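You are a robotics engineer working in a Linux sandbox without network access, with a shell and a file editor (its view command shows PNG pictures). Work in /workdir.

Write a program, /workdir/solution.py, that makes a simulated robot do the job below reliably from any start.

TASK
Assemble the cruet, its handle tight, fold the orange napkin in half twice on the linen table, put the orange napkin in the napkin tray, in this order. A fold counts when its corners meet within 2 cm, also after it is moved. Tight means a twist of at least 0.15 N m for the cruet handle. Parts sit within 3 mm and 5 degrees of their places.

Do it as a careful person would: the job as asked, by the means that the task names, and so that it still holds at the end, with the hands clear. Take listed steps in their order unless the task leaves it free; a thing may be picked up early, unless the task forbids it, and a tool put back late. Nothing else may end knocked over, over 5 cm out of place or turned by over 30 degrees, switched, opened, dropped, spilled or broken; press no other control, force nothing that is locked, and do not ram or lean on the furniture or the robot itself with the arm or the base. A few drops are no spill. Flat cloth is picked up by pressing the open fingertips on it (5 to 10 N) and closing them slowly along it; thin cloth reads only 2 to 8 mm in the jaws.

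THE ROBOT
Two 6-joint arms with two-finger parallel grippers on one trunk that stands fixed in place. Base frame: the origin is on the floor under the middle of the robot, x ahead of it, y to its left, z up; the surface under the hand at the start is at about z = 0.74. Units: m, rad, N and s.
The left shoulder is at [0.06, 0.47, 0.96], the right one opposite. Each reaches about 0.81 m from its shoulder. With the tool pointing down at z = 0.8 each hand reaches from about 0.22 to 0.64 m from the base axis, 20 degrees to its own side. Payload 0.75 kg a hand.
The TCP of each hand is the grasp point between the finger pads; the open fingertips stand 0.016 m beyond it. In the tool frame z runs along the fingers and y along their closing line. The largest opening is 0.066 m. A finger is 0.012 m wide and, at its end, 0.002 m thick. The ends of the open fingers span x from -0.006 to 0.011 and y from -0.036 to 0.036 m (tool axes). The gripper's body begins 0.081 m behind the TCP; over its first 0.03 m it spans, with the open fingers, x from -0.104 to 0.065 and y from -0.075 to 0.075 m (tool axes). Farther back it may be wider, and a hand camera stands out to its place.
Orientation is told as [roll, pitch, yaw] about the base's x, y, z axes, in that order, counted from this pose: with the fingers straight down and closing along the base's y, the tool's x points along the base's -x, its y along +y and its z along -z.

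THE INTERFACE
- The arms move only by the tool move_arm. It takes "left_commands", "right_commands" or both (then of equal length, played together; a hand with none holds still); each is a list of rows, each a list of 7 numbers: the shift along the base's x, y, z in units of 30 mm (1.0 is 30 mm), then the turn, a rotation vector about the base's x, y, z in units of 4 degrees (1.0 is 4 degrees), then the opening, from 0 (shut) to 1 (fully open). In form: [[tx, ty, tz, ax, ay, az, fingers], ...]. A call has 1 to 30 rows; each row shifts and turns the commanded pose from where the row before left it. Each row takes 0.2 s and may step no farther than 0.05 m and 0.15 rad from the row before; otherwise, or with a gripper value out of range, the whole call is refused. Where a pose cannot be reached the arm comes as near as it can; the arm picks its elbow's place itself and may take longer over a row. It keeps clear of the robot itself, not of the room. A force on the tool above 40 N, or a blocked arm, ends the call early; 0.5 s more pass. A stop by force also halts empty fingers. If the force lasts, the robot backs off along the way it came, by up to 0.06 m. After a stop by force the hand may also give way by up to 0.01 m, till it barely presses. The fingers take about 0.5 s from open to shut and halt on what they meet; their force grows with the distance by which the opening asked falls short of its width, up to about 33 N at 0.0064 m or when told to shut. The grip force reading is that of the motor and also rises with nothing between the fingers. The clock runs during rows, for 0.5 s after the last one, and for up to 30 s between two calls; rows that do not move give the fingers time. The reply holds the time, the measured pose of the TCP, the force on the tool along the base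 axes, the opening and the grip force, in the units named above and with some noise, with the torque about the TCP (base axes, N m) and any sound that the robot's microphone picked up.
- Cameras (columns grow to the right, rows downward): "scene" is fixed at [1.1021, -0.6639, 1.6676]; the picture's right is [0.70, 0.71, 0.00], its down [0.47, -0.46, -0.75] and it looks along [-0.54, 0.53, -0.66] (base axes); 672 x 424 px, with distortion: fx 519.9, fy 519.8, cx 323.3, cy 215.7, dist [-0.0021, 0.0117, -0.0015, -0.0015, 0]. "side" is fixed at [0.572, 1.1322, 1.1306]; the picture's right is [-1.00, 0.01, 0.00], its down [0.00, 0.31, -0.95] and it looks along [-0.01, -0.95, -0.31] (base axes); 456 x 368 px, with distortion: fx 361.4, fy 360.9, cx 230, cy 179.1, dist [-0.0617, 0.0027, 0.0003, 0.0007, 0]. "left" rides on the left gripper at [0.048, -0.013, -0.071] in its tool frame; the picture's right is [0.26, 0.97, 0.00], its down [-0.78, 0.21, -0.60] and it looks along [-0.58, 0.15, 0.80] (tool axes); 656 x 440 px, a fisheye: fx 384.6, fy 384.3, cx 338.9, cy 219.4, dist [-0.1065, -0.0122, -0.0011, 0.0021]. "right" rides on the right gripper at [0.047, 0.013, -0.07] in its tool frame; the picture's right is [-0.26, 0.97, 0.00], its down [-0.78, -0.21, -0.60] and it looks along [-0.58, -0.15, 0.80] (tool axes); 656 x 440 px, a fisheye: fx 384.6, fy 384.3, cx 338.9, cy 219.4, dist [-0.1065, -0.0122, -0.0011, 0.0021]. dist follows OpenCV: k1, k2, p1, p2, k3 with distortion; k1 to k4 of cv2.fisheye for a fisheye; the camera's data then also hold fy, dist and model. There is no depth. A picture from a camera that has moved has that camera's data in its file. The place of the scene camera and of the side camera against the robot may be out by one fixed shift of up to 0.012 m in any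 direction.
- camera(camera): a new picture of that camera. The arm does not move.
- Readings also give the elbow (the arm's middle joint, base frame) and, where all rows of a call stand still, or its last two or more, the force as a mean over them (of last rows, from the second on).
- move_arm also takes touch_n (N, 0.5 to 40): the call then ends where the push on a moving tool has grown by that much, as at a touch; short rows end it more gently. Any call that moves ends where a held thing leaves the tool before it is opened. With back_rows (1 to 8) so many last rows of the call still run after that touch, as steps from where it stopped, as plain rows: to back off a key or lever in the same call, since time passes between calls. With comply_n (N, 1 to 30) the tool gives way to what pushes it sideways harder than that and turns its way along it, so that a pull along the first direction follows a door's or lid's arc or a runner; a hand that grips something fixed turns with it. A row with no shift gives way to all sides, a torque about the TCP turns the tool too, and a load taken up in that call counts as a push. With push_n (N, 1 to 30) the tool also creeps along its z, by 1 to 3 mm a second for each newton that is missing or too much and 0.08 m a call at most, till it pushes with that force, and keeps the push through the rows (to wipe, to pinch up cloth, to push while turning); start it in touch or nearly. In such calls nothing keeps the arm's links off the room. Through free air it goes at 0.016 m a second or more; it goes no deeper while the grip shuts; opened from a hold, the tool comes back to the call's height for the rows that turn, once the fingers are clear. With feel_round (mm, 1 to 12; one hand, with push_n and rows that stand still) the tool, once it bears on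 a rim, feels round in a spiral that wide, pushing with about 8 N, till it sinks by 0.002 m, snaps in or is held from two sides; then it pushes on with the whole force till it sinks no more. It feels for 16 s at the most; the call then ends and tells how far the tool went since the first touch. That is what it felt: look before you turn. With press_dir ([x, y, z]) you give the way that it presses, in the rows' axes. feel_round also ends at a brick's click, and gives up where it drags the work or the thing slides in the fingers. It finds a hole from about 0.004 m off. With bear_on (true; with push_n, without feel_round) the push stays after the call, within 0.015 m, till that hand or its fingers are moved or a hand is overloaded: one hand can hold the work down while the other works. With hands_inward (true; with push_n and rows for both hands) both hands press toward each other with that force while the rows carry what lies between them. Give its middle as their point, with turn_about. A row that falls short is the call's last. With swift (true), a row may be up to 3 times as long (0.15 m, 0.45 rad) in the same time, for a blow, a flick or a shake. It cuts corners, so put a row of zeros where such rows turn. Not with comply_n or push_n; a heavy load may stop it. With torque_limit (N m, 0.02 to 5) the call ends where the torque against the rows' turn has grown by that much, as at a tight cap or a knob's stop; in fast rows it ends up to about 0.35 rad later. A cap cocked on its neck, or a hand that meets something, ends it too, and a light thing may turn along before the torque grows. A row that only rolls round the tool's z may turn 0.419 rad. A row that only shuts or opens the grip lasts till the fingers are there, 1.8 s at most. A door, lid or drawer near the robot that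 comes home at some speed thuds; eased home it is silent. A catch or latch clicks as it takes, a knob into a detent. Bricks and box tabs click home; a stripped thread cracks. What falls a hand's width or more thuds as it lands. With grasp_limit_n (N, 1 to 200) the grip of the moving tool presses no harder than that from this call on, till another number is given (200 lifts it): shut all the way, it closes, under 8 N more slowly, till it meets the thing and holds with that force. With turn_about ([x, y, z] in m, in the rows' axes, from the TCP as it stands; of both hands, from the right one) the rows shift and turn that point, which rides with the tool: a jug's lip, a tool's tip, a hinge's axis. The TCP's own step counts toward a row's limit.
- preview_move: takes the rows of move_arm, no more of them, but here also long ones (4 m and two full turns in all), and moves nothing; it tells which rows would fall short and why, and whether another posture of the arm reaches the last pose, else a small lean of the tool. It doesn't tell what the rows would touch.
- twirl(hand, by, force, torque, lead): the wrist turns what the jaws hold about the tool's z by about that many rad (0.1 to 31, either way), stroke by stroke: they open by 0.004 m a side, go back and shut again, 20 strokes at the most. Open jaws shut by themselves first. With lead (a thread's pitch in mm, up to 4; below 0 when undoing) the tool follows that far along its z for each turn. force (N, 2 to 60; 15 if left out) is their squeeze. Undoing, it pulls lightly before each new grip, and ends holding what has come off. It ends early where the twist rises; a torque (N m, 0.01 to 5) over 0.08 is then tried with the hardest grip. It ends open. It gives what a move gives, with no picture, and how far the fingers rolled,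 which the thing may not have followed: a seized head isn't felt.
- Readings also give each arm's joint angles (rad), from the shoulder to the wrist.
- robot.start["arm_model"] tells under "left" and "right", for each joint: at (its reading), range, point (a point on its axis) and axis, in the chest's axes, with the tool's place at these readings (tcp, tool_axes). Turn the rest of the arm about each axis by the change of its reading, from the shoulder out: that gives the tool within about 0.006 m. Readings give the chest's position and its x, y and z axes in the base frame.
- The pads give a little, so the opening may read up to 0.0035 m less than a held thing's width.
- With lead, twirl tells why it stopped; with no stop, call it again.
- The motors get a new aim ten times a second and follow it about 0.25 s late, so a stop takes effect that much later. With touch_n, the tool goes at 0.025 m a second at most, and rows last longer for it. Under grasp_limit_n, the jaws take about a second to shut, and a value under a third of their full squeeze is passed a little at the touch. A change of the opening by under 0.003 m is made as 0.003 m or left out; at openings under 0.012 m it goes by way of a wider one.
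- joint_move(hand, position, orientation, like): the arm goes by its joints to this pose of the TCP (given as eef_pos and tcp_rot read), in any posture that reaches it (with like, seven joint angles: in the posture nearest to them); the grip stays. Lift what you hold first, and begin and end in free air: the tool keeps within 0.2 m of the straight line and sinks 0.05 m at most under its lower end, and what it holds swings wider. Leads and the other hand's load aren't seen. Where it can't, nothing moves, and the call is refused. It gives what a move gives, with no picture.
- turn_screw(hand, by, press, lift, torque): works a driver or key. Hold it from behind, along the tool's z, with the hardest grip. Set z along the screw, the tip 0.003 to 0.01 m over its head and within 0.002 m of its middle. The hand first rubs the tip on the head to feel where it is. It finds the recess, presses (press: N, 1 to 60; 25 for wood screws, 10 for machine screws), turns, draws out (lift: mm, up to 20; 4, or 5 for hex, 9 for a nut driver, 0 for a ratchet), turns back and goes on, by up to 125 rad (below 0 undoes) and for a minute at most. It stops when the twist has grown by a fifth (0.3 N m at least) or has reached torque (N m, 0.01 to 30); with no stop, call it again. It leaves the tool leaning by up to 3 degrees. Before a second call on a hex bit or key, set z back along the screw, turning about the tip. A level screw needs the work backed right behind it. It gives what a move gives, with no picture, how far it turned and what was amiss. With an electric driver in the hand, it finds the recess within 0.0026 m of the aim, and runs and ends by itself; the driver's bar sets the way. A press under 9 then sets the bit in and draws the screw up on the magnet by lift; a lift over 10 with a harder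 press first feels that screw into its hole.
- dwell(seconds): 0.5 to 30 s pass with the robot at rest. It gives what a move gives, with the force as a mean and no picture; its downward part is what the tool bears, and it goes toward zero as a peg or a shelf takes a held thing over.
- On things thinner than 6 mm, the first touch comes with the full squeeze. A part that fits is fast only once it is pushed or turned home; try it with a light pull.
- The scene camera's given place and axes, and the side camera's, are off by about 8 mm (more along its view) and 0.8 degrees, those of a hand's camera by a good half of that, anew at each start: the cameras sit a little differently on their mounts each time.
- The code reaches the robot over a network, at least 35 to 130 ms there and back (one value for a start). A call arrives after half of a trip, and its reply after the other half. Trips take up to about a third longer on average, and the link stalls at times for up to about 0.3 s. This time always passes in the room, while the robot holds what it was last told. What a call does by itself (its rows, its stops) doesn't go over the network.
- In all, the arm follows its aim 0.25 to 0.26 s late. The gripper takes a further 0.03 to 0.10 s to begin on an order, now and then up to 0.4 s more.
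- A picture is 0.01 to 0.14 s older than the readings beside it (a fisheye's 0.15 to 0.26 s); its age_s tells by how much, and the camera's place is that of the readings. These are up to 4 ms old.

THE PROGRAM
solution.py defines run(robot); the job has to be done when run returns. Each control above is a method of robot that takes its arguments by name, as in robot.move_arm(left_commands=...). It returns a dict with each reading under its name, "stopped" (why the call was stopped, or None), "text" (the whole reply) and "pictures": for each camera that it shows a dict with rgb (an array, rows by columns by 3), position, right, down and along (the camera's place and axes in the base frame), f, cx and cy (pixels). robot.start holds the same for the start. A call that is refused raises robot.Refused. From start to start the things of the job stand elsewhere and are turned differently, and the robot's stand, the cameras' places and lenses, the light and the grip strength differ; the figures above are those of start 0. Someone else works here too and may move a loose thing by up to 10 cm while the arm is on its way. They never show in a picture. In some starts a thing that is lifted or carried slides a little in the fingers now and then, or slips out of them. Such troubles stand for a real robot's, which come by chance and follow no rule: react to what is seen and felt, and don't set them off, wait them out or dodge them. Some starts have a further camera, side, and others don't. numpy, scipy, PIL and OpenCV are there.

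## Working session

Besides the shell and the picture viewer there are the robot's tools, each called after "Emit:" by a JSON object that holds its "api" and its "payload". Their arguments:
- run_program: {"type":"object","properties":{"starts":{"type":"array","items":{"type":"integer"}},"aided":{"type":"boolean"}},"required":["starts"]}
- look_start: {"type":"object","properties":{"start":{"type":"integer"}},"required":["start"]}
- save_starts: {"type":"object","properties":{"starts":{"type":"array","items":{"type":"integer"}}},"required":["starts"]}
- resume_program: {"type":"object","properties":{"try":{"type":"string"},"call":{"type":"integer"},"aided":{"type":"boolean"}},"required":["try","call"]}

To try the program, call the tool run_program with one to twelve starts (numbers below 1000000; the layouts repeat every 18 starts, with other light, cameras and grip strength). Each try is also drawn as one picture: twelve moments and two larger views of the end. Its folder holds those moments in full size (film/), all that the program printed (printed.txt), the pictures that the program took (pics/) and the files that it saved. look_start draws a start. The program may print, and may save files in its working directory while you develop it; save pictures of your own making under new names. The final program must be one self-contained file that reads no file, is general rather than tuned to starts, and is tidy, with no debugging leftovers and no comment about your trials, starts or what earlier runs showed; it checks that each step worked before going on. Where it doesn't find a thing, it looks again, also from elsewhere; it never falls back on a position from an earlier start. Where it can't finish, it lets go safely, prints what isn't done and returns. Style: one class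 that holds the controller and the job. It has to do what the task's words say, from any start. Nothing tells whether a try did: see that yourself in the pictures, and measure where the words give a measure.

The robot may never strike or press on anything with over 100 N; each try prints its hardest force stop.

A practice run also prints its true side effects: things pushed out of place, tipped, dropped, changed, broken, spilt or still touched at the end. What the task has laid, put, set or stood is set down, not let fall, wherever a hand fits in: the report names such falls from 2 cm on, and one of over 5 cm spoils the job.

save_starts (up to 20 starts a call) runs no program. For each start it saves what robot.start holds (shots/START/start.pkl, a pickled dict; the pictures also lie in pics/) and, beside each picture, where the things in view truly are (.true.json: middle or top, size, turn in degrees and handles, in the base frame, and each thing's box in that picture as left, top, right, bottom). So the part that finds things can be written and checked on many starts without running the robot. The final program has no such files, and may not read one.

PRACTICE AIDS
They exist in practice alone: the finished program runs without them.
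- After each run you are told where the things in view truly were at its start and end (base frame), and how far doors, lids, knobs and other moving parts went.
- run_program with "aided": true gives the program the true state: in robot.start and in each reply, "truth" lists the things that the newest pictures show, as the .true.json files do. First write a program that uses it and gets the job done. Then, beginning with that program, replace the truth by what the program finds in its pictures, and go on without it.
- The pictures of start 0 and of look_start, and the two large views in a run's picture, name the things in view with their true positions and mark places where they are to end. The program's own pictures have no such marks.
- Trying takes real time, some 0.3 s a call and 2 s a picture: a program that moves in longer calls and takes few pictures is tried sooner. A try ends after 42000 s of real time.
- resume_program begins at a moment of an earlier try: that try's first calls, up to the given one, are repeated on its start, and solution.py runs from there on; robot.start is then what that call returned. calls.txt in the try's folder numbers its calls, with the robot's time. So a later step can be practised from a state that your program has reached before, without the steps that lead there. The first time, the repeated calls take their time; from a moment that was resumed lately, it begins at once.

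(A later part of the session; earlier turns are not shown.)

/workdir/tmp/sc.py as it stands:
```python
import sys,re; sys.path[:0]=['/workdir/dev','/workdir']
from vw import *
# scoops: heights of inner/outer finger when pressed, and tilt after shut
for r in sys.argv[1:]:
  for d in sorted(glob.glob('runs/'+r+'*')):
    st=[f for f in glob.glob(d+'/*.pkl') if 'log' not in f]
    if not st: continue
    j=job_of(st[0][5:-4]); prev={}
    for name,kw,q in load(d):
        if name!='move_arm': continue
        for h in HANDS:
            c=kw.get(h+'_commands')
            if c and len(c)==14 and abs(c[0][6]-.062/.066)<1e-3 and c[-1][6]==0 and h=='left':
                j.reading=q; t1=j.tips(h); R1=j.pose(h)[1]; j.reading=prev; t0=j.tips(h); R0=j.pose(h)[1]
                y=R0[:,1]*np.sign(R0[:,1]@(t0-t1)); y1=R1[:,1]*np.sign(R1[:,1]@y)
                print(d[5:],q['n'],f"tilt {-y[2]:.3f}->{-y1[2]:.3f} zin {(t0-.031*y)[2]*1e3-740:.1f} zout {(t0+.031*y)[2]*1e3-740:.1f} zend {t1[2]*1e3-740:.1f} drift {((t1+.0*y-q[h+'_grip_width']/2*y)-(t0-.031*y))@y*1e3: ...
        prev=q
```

```bash
cd /workdir && cat dev/sc.py tmp/x7.py tmp/x12.py tmp/h2.py && cat dev/n4.py
```

```text
"""scoop experiments: Y.P = (D pin depth, first opening, tilts, extra press)"""
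from n4 import *
class Stop(Exception): pass
class Y(N4):
    def assemble_cruet(j): pass
    def watcher(j):
        P=Record(origin=off(j.f2,0,-.177),yaw=j.f2.yaw); j.arms['right'].opening=.066
        j.hover('right',P,UNDER_FOLD,.06); j.move({'right':j.spade_pose('right',P,UNDER_FOLD,-.05,.1,.006,0,.1)})
    extra=0
    def press(j,hand,pose):
        r=super().press(hand,pose)
        if j.extra: j.lower(hand,j.extra)
        j.F=j.reading[hand+'_wrist_force'][2]; return r-j.extra*UP
    def bite(j,fold):
        D,W,tilts,j.extra=j.P[:4]; X=j.P[4] if len(j.P)>4 else .017
        openings = np.linspace(W, 0, 9)
        poses = [j.tips_at('left', off(fold, X, -D+o/2, 0.01), turn(-t*bearing(fold.yaw))@pointing_down(fold.yaw)) for o,t in zip(openings,np.linspace(*tilts,9))]
        j.pinch('left', poses, openings, 0.003 * bearing(fold.yaw - np.pi / 2)); return D
    def take_pair(j, fold, pair):
        j.f2=fold; fold.origin = j.find_corner("left", fold, UNDER_PAIR); j.S('flat'); D=j.bite(fold); j.S('shut')
        print('%%',j.P,'F',j.F,j.reading['left_wrist_force'][2],'pin',i(rel(fold,j.tips('left'))[:2]))
        top, tool = off(fold, 0.023, -D-.016, 0.058), turn(-0.8 * bearing(fold.yaw)) @ pointing_down(fold.yaw)
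        j.move({"left": j.holding("left", top, tool)}, step=0.015)
        j.check_lifted("left", off(fold, 0.012, -D-.006), off(fold, 0.012, -D-.041))
        pair.origin = j.take_corner("right", pair, UNDER_FOLD, repeat(top - 0.02 * bearing(fold.yaw))).origin
    def slip_under(j,hand,corner,style,entry):
        if style is UNDER_FOLD:
            j.move({hand:j.spade_pose(hand,corner,style,-.05,entry-.015,.006,0,.1)}); j.pics('right'); print(j.robot.n,'profile')
        super().slip_under(hand,corner,style,entry)
    def take_fold(j,fold,pair):
        j.S('pair'); raise Stop
    def set_down(j):
        if j.stage: print('FAIL',sys.exc_info()[1]); raise Stop
        super().set_down()
    def go(j,f):
        try: j.persist(f)
        except Stop: pass
import sys; sys.path[:0]=['/workdir/dev']
from n4 import *
class Stop(Exception): pass
class Y(N4):
    def assemble_cruet(j): pass
    def watcher(j):
        P=Record(origin=off(j.f2,0,-.177),yaw=j.f2.yaw); j.arms['right'].opening=.066
        j.hover('right',P,UNDER_FOLD,.06); j.move({'right':j.spade_pose('right',P,UNDER_FOLD,-.05,.1,.006,0,.1)})
    def shut(j,hand,poses,openings):
        if len(poses)<9: return super().shut(hand,poses,openings)
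        j.watcher(); j.taken[hand]=poses[-1]; j.S('flat')
        for o in (.05,.038,.030,.024,.018,.012,.006,0):
            t=8-o/.008; k=min(int(t),7); p=between(poses[k],poses[k+1],8)[max(int(round((t-k)*8))-1,0)]
            j.follow({hand:[p]},rest=0 if o else 5,openings=[o])
            if o<.04: j.pics('right'); t=j.pose(hand)[1]; w=j.width(hand); print(j.robot.n,'%%',j.W(),'pin',i(10*rel(j.f2,j.tips(hand)-t[:,1]*w/2-UP*.74))[1:],'tilt',i(-t[2,1]))
    def take_fold(j,fold,pair):
        j.S('pair'); raise Stop
    def set_down(j):
        if j.stage: print('FAIL',sys.exc_info()[1]); raise Stop
        super().set_down()
def run(robot):
    try: Y(robot).run()
    except Stop: pass
import sys; sys.path[:0]=['/workdir/dev']
from sc import *
class Z(Y):
    P=(.034,.048,(.012,.05),0)
    def take_pair(j, fold, pair):
        j.f2=fold; fold.origin = j.find_corner("left", fold, UNDER_PAIR); j.S('flat')
        j.arms['right'].opening=0; tool=pitched('right',pair.yaw,.15,.3)
        j.move(*[{'right':j.holding('right',off(pair,.022,.02,h),tool)} for h in (.06,.012)],step=.035)
        j.press('right',j.holding('right',off(pair,.022,.02,.01),tool))
        D=j.bite(fold); j.S('shut'); j.pin=i(rel(fold,j.tips('left'))[1])
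        top, tool = off(fold, 0.023, -.052, 0.057), turn(-0.8 * bearing(fold.yaw)) @ pointing_down(fold.yaw)
        j.move({"left": j.holding("left", top, tool)}, step=0.015)
        j.check_lifted("left", off(fold, 0.012, -.04), off(fold, 0.012, -.075)); j.lift_off(['right'])
        pair.origin = j.take_corner("right", pair, UNDER_FOLD, repeat(top - 0.02 * bearing(fold.yaw))).origin
    def slip_under(j,hand,corner,style,entry):
        if style is not UNDER_FOLD: return N4.slip_under(j,hand,corner,style,entry)
        j.arms[hand].opening = style.opening; fold=j.f2
        goals = [{hand: j.spade_pose(hand, corner, style, *point)} for point in (
            (-0.02, entry - 0.008, 0.035, 0), (-0.022, entry, style.height, 0), (0.018, entry, style.height, 0),
            (0.018, max(entry - 0.04, style.grip[1]), 0.006, 0.67), style.grip)]
        j.move(*goals[:2]); j.move(goals[2],step=.01); j.S('in')
        tool=j.pose('left')[1]; poses={'left':j.holding('left',off(fold,.02,-.042,.036),tool)}
        j.move(poses,step=.012); job.Job.drop_flaps(j,poses,bearing(fold.yaw+np.pi/2),.04); j.S('free')
        tool=turn(-0.5 * bearing(fold.yaw)) @ pointing_down(fold.yaw); j.arms['left'].opening=0
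        j.move({'left':j.holding('left',off(fold,.017,-.02,.06),tool)}); j.pics('left')
        j.move(*[{'left':j.holding('left',off(fold,*p),tool)} for p in ((.02,-.026,.03),(.02,-.03,.003))],step=.012); F=j.reading['left_wrist_force'][2]
        j.lower('left',.006,step=.004); j.S('mid')
        print('%%',j.robot.n,j.pin,'F',F,j.reading['left_wrist_force'][2])
        j.move(*goals[3:], step=0.01)
def run(robot):
    j=Z(robot)
    try: j.run()
    except Stop: pass
import sys,glob,re
for r in sys.argv[1:]:
  for d in sorted(glob.glob(f'/workdir/runs/{r}_*')):
    T=open(d+'/out.txt').read(); o=[]
    for l,w,c,t in re.findall(r'@ (\w+) w(\S+) (\S+) (\d+)',T):
        c=eval(c); w=eval(w); o.append(f"{l} "+(f'w{w[0]} ' if l in('shut','lift') else f'w{w[1]} ' if l in('pair','both') else '')+f"({c[0][1]},{c[1][1]})"+(f' dx{c[1][0]-c[0][0]} T={round(sum((a-b)**2 for a,b in zip(*c))**.5)}' if l in('pair','both','mid') else '' if l in('lift','in','free') else f' h{t}'))
    print(d[14:].replace('start',''),*re.findall(r'%% (.*)',T),'|',' '.join(o),*[x[:40] for x in re.findall(r'FAIL (.*)',T)])
"""tracing on top of the napkin pipeline"""
from tr import *
import os,job
del Exp.tips
def variant():
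    n=int(open('/workdir/tmp/variant').read()); open('/workdir/tmp/variant','w').write(str(n+1)); return n
def i(v): return str(np.round(np.array(v)*1e3).astype(int).tolist()).replace(', ',',')
def rel(f,p): return (p-at_height(f.origin,0))@turn(UP*f.yaw)
_fit=job.fit_edges
class N4(Trace):
    grips={}; stage=0; limit=.035; busy=('orange napkin',)
    def __init__(j,robot,state=None):
        super().__init__(robot,state); j.bites=cycle(BITES)
        for h in HANDS: j.arms[h].ranges=np.array([[-3.054,3.054],[-1.815,1.2217],[.035,3.107],[-3.054,3.054],[-1.83,2.199],[-3.054,3.054]])
        def fit(views,frame,path,*a):
            r=_fit(views,frame,path,*a); C=j.T(False)[0]
            if not r: print(f'[{j.robot.n}] NO FIT',i(rel(frame,C))); return r
            K=np.array(path)[1:-1]; Q=rel(r,C)
            print(f'[{j.robot.n}] fit {r.merit:.2f} moved',i(rel(frame,r.origin)[:2]),i(r.yaw-frame.yaw),'true',*[f'{k}'+i(Q[k,:2]-p) for p in K for k in range(4) if norm(Q[k]-[*p,0])<.03]); j.frame=r
            return r
        job.fit_edges=fit
    def watch(j):
        j.busy=tuple(set(j.busy)|{'orange napkin'}); super().watch()
    def T(j,new=True):
        if new: j.robot.camera(camera='scene')
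        t=j.robot.true('orange napkin')
        return (np.array(t['own_corners'])-UP*.74,t['top_z']-.74) if t else (np.zeros((4,3)),0)
    def W(j): return 'w'+i([j.width(h)*10 for h in HANDS])
    def state(j,l,yaw=None,new=True):
        C,top=j.T(new); M=turn(UP*(j.frame.yaw if yaw is None else yaw))[:,:2]
        pairs=((0,3),(1,2)) if j.stage<2 else ((3,2),(0,2),(1,2),(0,3),(0,1),(3,1)); g=max(norm(C[a]-C[b]) for a,b in pairs)
        print(f'[{j.robot.n}] ##',l,*[f'{a}-{b}'+i((C[a]-C[b])@M) for a,b in pairs[:3]],'z',i(C[:,2]),'gap',i(g),'top',i(top))
        return g
    def C(j,l,*cams):
        j.pics(*cams); C,top=j.T(); print(f'[{j.robot.n}]',l,i(C),j.W(),*[h[0]+i(j.tips(h)-UP*.74) for h in HANDS]); return C+UP*.74
    def held_at(j,hand,new=False):
        C=j.T(new)[0]+UP*.74; return hand[0]+' '+' '.join(f'{k}'+i((C[k]-j.tips(hand))@j.pose(hand)[1]) for k in range(4) if norm(C[k]-j.tips(hand))<.07 and C[k,2]>.746)
    def find_napkin(j,*a,**k):
        n=super().find_napkin(*a,**k); C=j.T(False)[0]
        print(f'[{j.robot.n}] found',i(n.corners[:,:2]),'size',i(n.size),'yaw',round(n.yaw,2),'fill',round(n.area/n.size.prod(),2),'err',i([e for e in (norm((C-c)[:,:2]).min() for c in n.corners) if e<.06])); return n
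    def find_tray(j):
        t=super().find_tray(); T=j.robot.true('napkin tray'); print(f'[{j.robot.n}] tray',round(t.merit,2),i(t.origin),round(np.degrees(t.yaw)),T and (i(T['centre']),T['yaw'])); return t
    def shut_on_lower_finger(j,h,corner,style):
        C=j.T(False)[0]; Q=rel(corner,C)
        print(f'[{j.robot.n}] margin',i(j.grips[h].margin),'moved',i(rel(corner,j.frame.origin)[1]),'tip',i(rel(corner,j.tips(h)-UP*.74-(j.width(h)/2+.002)*upper_side(j.pose(h)[1]))),*[f'{k}'+i(Q[k]) for k in range(4) if norm(Q[k])<.07]); return super().shut_on_lower_finger(h,corner,style)
    def shut(j,h,*a):
        super().shut(h,*a); print(f'[{j.robot.n}] shut',j.W(),j.held_at(h,True))
    def set_down(j):
        print(f'[{j.robot.n}] FAIL set_down',sys.exc_info()[1]); super().set_down()
    def check_unmoved(j,hands):
        P=j.napkin.points[None,::5]; V=[]; look=j.look; j.look=lambda c:V.append(look(c)) or V[-1]
        try: super().check_unmoved(hands)
        finally: del j.look; v=sum(cloth_votes(x,P)/norm(P-x.place) for x in V); print(f'[{j.robot.n}] unmoved {np.mean(v<0):.3f} {np.mean(v>0):.2f}')
    def first_fold(j): j.save('cruet'); super().first_fold()
    def take_fold(j,*a):
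        j.args=a; j.save('pair'); j.S('pair'); super().take_fold(*a); j.S('both')
    def take_pair(j,fold,pair): j.f2=fold; super().take_pair(fold,pair)
    def S(j,l): C,top=j.T(); print(f'[{j.robot.n}] @',l,j.W(),i(rel(j.f2,C)[[0,3]]-[0,-.177,0]),i(top))
    def take_corner(j,hand,corner,style,*a):
        if style is job.UNDER_FOLD: j.S('lift'); j.pics('left')
        return super().take_corner(hand,corner,style,*a)
    def take_hem(j,hem):
        j.hem=hem; j.save('take'); return super().take_hem(hem)
    def hang(j):
        j.save('two'); super().hang(); print('span',i(j.span),j.W(),j.held_at('left',True),j.held_at('right')); j.save('hang')
    def drop_flaps(j,poses,*a):
        j.T(); print(f'[{j.robot.n}] drop',j.W(),*[j.held_at(h)+' at'+i(rel(j.frame,j.tips(h))-UP*.74) for h in poses],i(rel(j.frame,j.T(False)[0])[1:3]) if j.stage==1 else ''); super().drop_flaps(poses,*a)
    def lay_folded(j,*a):
        r=super().lay_folded(*a); j.stage=1; j.state('fold1'); j.save('fold1'); return r
    def lay_leg(j,hem,leg):
        j.leg=leg
        if leg is job.LAYING_ANEW: print(f'[{j.robot.n}] FAIL anew',i(rel(j.frame,j.T(False)[0])))
        return super().lay_leg(hem,leg)
    def lower_hem(j,*a,**k):
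        V=[]; look=j.look; j.look=lambda c:V.append(look(c)) or V[-1]
        try: h=super().lower_hem(*a,**k)
        finally: del j.look
        A=np.arange(.13,.23,.001)
        if j.leg is job.LAYING_DOWN: print('   ## creep',i(rel(a[0],np.array([off(h,0,y) for y in (HALF,-HALF)]))[:,0]-.014),'fold at',i([A[cloth_votes(v,np.array([[off(h,x,y,.004) for x in A]]))[0]>0].max(initial=0) for v,y in zip(V[1:],(.15,-.15))]),'tips',*[i(rel(h,j.tips(x))[:2]) for x in HANDS])
        return h
    def flip_end(j,*a):
        j.args=a; j.save('held2'); r=super().flip_end(*a); j.stage=2; j.state(f'fold2 span {j.span:.3f}'); j.save('fold2'); return r
    def top_view(j):
        c=j.robot.true('orange napkin')['centre']; j.set_opening(HANDS,.066,1)
        j.move({'left':j.holding('left',np.array([c[0]-.06,c[1]+.07,.92]),pointing_down(-.9)),'right':j.holding('right',np.array([.3,-.24,.97]),pointing_down(.9))},step=.04); j.pics('left'); print('TOP',j.robot.n)
    def scoop(j,*a):
        super().scoop(*a)
        if j.stage==2: j.state('held3',new=False)
        else: j.S('shut')
    def lay_in_tray(j,*a):
        j.state('held4'); j.args=a; j.save('held4')
        super().lay_in_tray(*a); j.move({'left':viewpoint(at_height(a[1].origin,TABLE_Z),.2,0,.06)}); j.pics('left'); j.state('tray',0); print(j.robot.true('napkin tray')['centre'],i(np.array(j.robot.true('orange napkin')['corners'])-a[1].origin))
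    def fresh(j,n):
        j.robot.n=n; j.reading=j.robot.start
        for h in HANDS: j.arms[h].opening=j.width(h); j.reset_aim(h)
        return j
```

```bash
cd /workdir && python3 tmp/h2.py 213 214 216 217 218 219 220 221 222 223 | cut -c1-260
```

```text
213_77 w[378,658] pin 194,-332,10] tilt 28 w[294,658] pin 191,-313,8] tilt 29 w[235,658] pin 179,-331,6] tilt 35 w[179,658] pin 178,-340,8] tilt 40 w[115,658] pin 181,-332,9] tilt 45 w[56,658] pin 191,-336,8] tilt 48 w[31,658] pin 195,-344,6] tilt 50 | flat (4
213_80 w[376,660] pin 174,-284,13] tilt 24 w[296,660] pin 165,-282,13] tilt 27 w[240,660] pin 161,-294,14] tilt 32 w[174,660] pin 154,-306,13] tilt 38 w[108,660] pin 179,-313,14] tilt 46 w[60,660] pin 189,-295,14] tilt 46 w[25,660] pin 180,-294,13] tilt 48 | f
213_81 w[381,660] pin 168,-320,15] tilt 25 w[306,660] pin 144,-353,15] tilt 33 w[243,660] pin 153,-367,16] tilt 33 w[180,660] pin 168,-362,17] tilt 41 w[100,660] pin 144,-352,16] tilt 43 w[54,660] pin 151,-342,15] tilt 46 w[20,660] pin 161,-353,17] tilt 48 | f
213_82 w[374,659] pin 182,-311,-5] tilt 26 w[302,659] pin 175,-374,-5] tilt 34 w[238,659] pin 176,-357,-5] tilt 36 w[174,659] pin 171,-353,-4] tilt 40 w[117,659] pin 170,-357,-4] tilt 43 w[61,659] pin 175,-341,-3] tilt 50 w[35,659] pin 177,-357,-2] tilt 54 | f
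213_85 w[378,659] pin 172,-294,22] tilt 23 w[296,659] pin 169,-298,22] tilt 29 w[234,659] pin 170,-303,21] tilt 33 w[172,659] pin 176,-325,20] tilt 40 w[121,659] pin 177,-317,21] tilt 42 w[70,659] pin 184,-327,21] tilt 47 w[43,659] pin 173,-345,22] tilt 49 | f
213_88 w[380,658] pin 181,-291,13] tilt 25 w[299,658] pin 160,-337,16] tilt 30 w[237,658] pin 171,-343,16] tilt 34 w[179,658] pin 172,-356,13] tilt 41 w[122,658] pin 175,-363,15] tilt 46 w[65,658] pin 180,-349,12] tilt 47 w[23,658] pin 175,-342,13] tilt 48 | f
214_67 w[398,661] pin 164,-457,10] tilt 1 w[353,661] pin 173,-448,8] tilt -4 w[299,661] pin 164,-445,9] tilt -4 w[250,661] pin 162,-458,10] tilt 2 w[133,661] pin 184,-475,10] tilt -2 w[97,661] pin 168,-477,9] tilt 0 w[22,661] pin 167,-476,11] tilt 0 | flat (7,
214_68 w[399,660] pin 178,-479,29] tilt 2 w[342,660] pin 191,-467,28] tilt -1 w[294,660] pin 187,-456,27] tilt 1 w[252,660] pin 177,-455,29] tilt 4 w[138,660] pin 185,-457,31] tilt -1 w[81,660] pin 187,-440,29] tilt -1 w[18,660] pin 189,-496,29] tilt 6 | flat 
214_77 w[395,655] pin 194,-460,32] tilt 0 w[328,655] pin 195,-455,31] tilt 2 w[291,655] pin 192,-443,30] tilt 2 w[241,655] pin 178,-470,32] tilt 0 w[132,655] pin 188,-447,31] tilt 2 w[87,655] pin 198,-459,29] tilt 2 w[28,655] pin 190,-454,32] tilt 1 | flat (2,
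214_80 w[400,660] pin 189,-464,18] tilt -1 w[330,660] pin 196,-434,18] tilt 1 w[278,660] pin 193,-432,19] tilt 0 w[233,660] pin 194,-422,17] tilt -3 w[134,660] pin 181,-406,18] tilt -1 w[91,660] pin 177,-461,21] tilt -2 w[30,660] pin 178,-443,18] tilt 0 | flat
214_81 w[399,655] pin 188,-475,19] tilt 1 w[352,655] pin 207,-465,17] tilt 0 w[301,655] pin 191,-479,19] tilt 2 w[252,655] pin 181,-462,19] tilt -3 w[139,655] pin 187,-459,19] tilt 1 w[105,655] pin 186,-475,22] tilt 3 w[24,655] pin 189,-469,19] tilt -5 | flat 
214_88 w[400,658] pin 171,-472,16] tilt 0 w[348,658] pin 184,-443,16] tilt 2 w[296,658] pin 185,-408,18] tilt -1 w[252,658] pin 188,-377,18] tilt -3 w[138,658] pin 193,-306,17] tilt -2 w[83,658] pin 195,-275,17] tilt -1 w[21,658] pin 197,-241,18] tilt -1 | fla
216_67 (0.047, 0.04, (0, 0), 0.005) F 13.9 10.5 pin [22,-40] | flat (6,6) h8 shut w32 (23,11) h21 lift w25 (18,10) pair w20 (11,8) dx11 T=13
217_67 (0.047, 0.04, (-0.012, -0.012), 0.005) F 13.2 8.1 pin [18,-41] | flat (5,5) h8 shut w23 (7,4) h15 a layer of the napkin has stayed on the 
218_67 (0.034, 0.064, (0.01, 0.05), 0) F 7.0 6.4 pin [18,-33] | flat (5,5) h8 shut w20 (11,9) h23 lift w20 (2,0) pair w18 (5,-7) dx24 T=27
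219_67 (0.034, 0.064, (0.01, 0.05), 0.005) F 13.5 10.2 pin [22,-30] | flat (5,5) h8 shut w76 (11,7) h22 lift w25 (9,2) pair w20 (9,0) dx26 T=28
220_67 (0.034, 0.064, (0, 0.02), 0.005) F 16.3 10.7 pin [23,-28] | flat (5,5) h8 shut w67 (16,12) h22 lift w23 (10,8) pair w18 (13,-3) dx22 T=27
221_67 155 F 4.2 14.3 pin [16,-41,2] r [21,-69,10] | flat (0,0) h6 shut w63 (3,3) h17 lift w34 (-1,-6) mid (30,12) dx1 T=18 pair w18 (5,0) dx11 T=12
221_68 152 F 6.9 16.1 pin [17,-40,4] r [20,-70,10] | flat (2,6) h5 shut w63 (14,10) h17 lift w60 (7,1) mid (34,22) dx1 T=12 pair w21 (15,7) dx16 T=18
221_72 143 F 3.6 11.9 pin [17,-43,1] r [21,-67,9] | flat (4,5) h8 shut w65 (5,1) h21 lift w26 (11,-10) mid (30,-2) dx10 T=34 pair w21 (12,-5) dx33 T=38
221_75 145 F 3.8 15.9 pin [16,-43,2] r [21,-69,8] | flat (4,6) h12 shut w25 (36,6) h21 lift w25 (31,4) mid (32,7) dx9 T=27 pair w22 (15,2) dx25 T=31
221_80 148 F 4.7 12.6 pin [19,-43,4] r [20,-70,9] | flat (2,3) h5 shut w59 (6,6) h22 lift w26 (2,0) mid (27,11) dx-3 T=16 pair w21 (13,9) dx7 T=8
221_88 155 F 4.1 16.3 pin [15,-42,2] r [23,-68,9] | flat (9,7) h8 shut w23 (41,5) h22 lift w23 (25,-7) mid (31,-1) dx9 T=38 pair w18 (22,1) dx32 T=42
222_67 156 -34 F 4.8 6.8 pin [22,-38,2] r [21,-57,9] | flat (7,7) h9 shut w31 (25,-2) h22 lift w31 (14,-11) in (15,-9) free (13,-11) mid (18,-9) dx15 T=31 pair w25 (12,-3) dx38 T=42
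222_68 158 -35 F 5.1 8.1 pin [23,-38,3] r [22,-58,11] | flat (3,6) h4 shut w36 (2,4) h16 lift w36 (-2,-1) in (0,2) free (-2,-1) mid (2,1) dx0 T=6 pair w24 (0,2) dx6 T=8
222_72 | flat (4,5) h6 the napkin is not in the fingers
222_75 149 -35 F 5.1 7.6 pin [23,-41,4] r [20,-59,9] | flat (4,7) h6 shut w32 (0,3) h24 lift w32 (15,18) in (25,29) free (22,27) mid (13,18) dx2 T=5 pair w22 (11,13) dx4 T=6
222_80 156 -36 F 4.3 5.7 pin [22,-39,1] r [20,-58,9] | flat (3,3) h6 shut w57 (-4,-4) h17 lift w55 (-7,-7) in (-7,-7) free (-8,-9) mid (9,8) dx2 T=2 pair w23 (5,3) dx13 T=14
222_88 | flat (2,5) h6 the napkin is not in the fingers
223_67 | flat (6,4) h10 the napkin is not in the fingers
223_68 169 -34 F 4.4 9.8 | flat (3,7) h5 shut w48 (7,10) h17 lift w45 (-7,-7) in (-4,-3) free (-6,-6) mid (-5,-6) dx0 T=1 pair w18 (-4,-2) dx10 T=12 anew [[43,178,41],[18,-177,36],[0,-177,1
223_72 156 -35 F 4.6 7.0 | flat (5,4) h13 shut w34 (11,8) h22 lift w31 (9,4) in (10,5) free (9,5) mid (9,5) dx8 T=9 pair w21 (9,-6) dx21 T=26
223_75 152 -34 F 4.7 9.5 | flat (2,5) h9 shut w65 (5,9) h18 lift w61 (2,7) in (2,7) free (0,3) mid (3,6) dx0 T=4 pair w22 (6,10) dx2 T=7
223_80 158 -33 F 4.4 8.5 | flat (3,2) h8 shut w63 (6,4) h21 lift w25 (2,-10) in (2,-10) free (2,-11) mid (2,-11) dx8 T=15 pair w21 (0,-12) dx16 T=20
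223_88 163 -35 F 5.1 9.6 | flat (8,7) h8 shut w23 (15,11) h22 lift w23 (15,8) in (16,10) free (13,10) mid (13,10) dx4 T=5 pair w18 (-80,-81) dx5 T=7
223_89 155 -33 F 3.8 7.8 | flat (7,6) h8 shut w32 (10,9) h17 lift w18 (-5,-13) in (-3,-13) free (-5,-13) mid (-5,-13) dx6 T=10 pair w21 (-29,-36) dx8 T=11
223_90 157 -36 F 4.4 10.3 | flat (8,7) h12 shut w22 (16,11) h22 lift w22 (13,1) in (13,1) free (13,1) mid (13,1) dx8 T=14 pair w19 (-3,-14) dx14 T=18
```

```bash
cd /workdir; cat tmp/h1.py; grep -n -A14 "@ shut" runs/208_start72/out.txt | cut -c1-200 | head -40; grep "##" runs/208_start72/out.txt | cut -c1-200
```

```text
import sys,re,glob,numpy as np
for r in sys.argv[1:]:
  for d in sorted(glob.glob(f'/workdir/runs/{r}*'),key=lambda d:(d[:17],len(d),d)):
    T=open(d+'/out.txt').read(); g=lambda p:re.findall(p,T); o=[d.split('start')[1],'f1',*g(r'## fold1 0-3(\S+)')]
    for l,w,c,t in g(r'@ (\w+) w(\S+) (\S+) (\d+)'):
        w,c=eval(w),np.array(eval(c)); s=lambda v:f'{v[0]},{v[1]}'
        o.append(dict(shut=f'| w{w[0]} t{t}',lift=f'w{w[0]} at {s(c[1])} T {s(c[0]-c[1])}',pair=f'| T {s(c[0]-c[1])} w{w[1]}',both=f'L w{w[0]}')[l])
    o+=['| sp'+a[2:]+' g'+b+' t'+c for a,b,c in g(r'fold2 span (\S+).*gap (\d+) top (\d+)')]+['| G'+a+' t'+b for a,b in g(r'## tray.*gap (\d+) top (\d+)')]
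    o+=[f'<{n} {x[:38]}>' for n,x in g(r'\[(\d+)\] FAIL (?:set_down )?(anew|.*)')]+g(r'Stopped because ([^.]*)')+g('Traceback')+[f'**{n}' for n in g(r'\*\* \[(\d+)\] (?!.*(?:torque|click))')][:6]+[f'!!{n}' for n in g(r'!! \[(\d+)\]')][:4]
    print(*o)
   ## creep [2,-2] fold at [166,170] tips [26,156] [26,-152]
[310] ## fold1 0-3[-2,2] 1-2[-2,3] z [1,1,1,1] gap 4 top 5
[380] ## fold2 span 0.129 3-2[-20,-18] 0-2[-4,5] 1-2[-8,-6] z [6,1,1,1] gap 28 top 21
[403] ## held3 3-2[-20,-15] 0-2[-4,6] 1-2[-8,-6] z [7,1,1,2] gap 27 top 29
[416] ## held4 3-2[-19,-18] 0-2[-4,3] 1-2[-7,-8] z [6,1,1,1] gap 27 top 39
[424] ## tray 3-2[-28,-18] 0-2[-5,7] 1-2[-9,-2] z [10,6,6,6] gap 34 top 27
```

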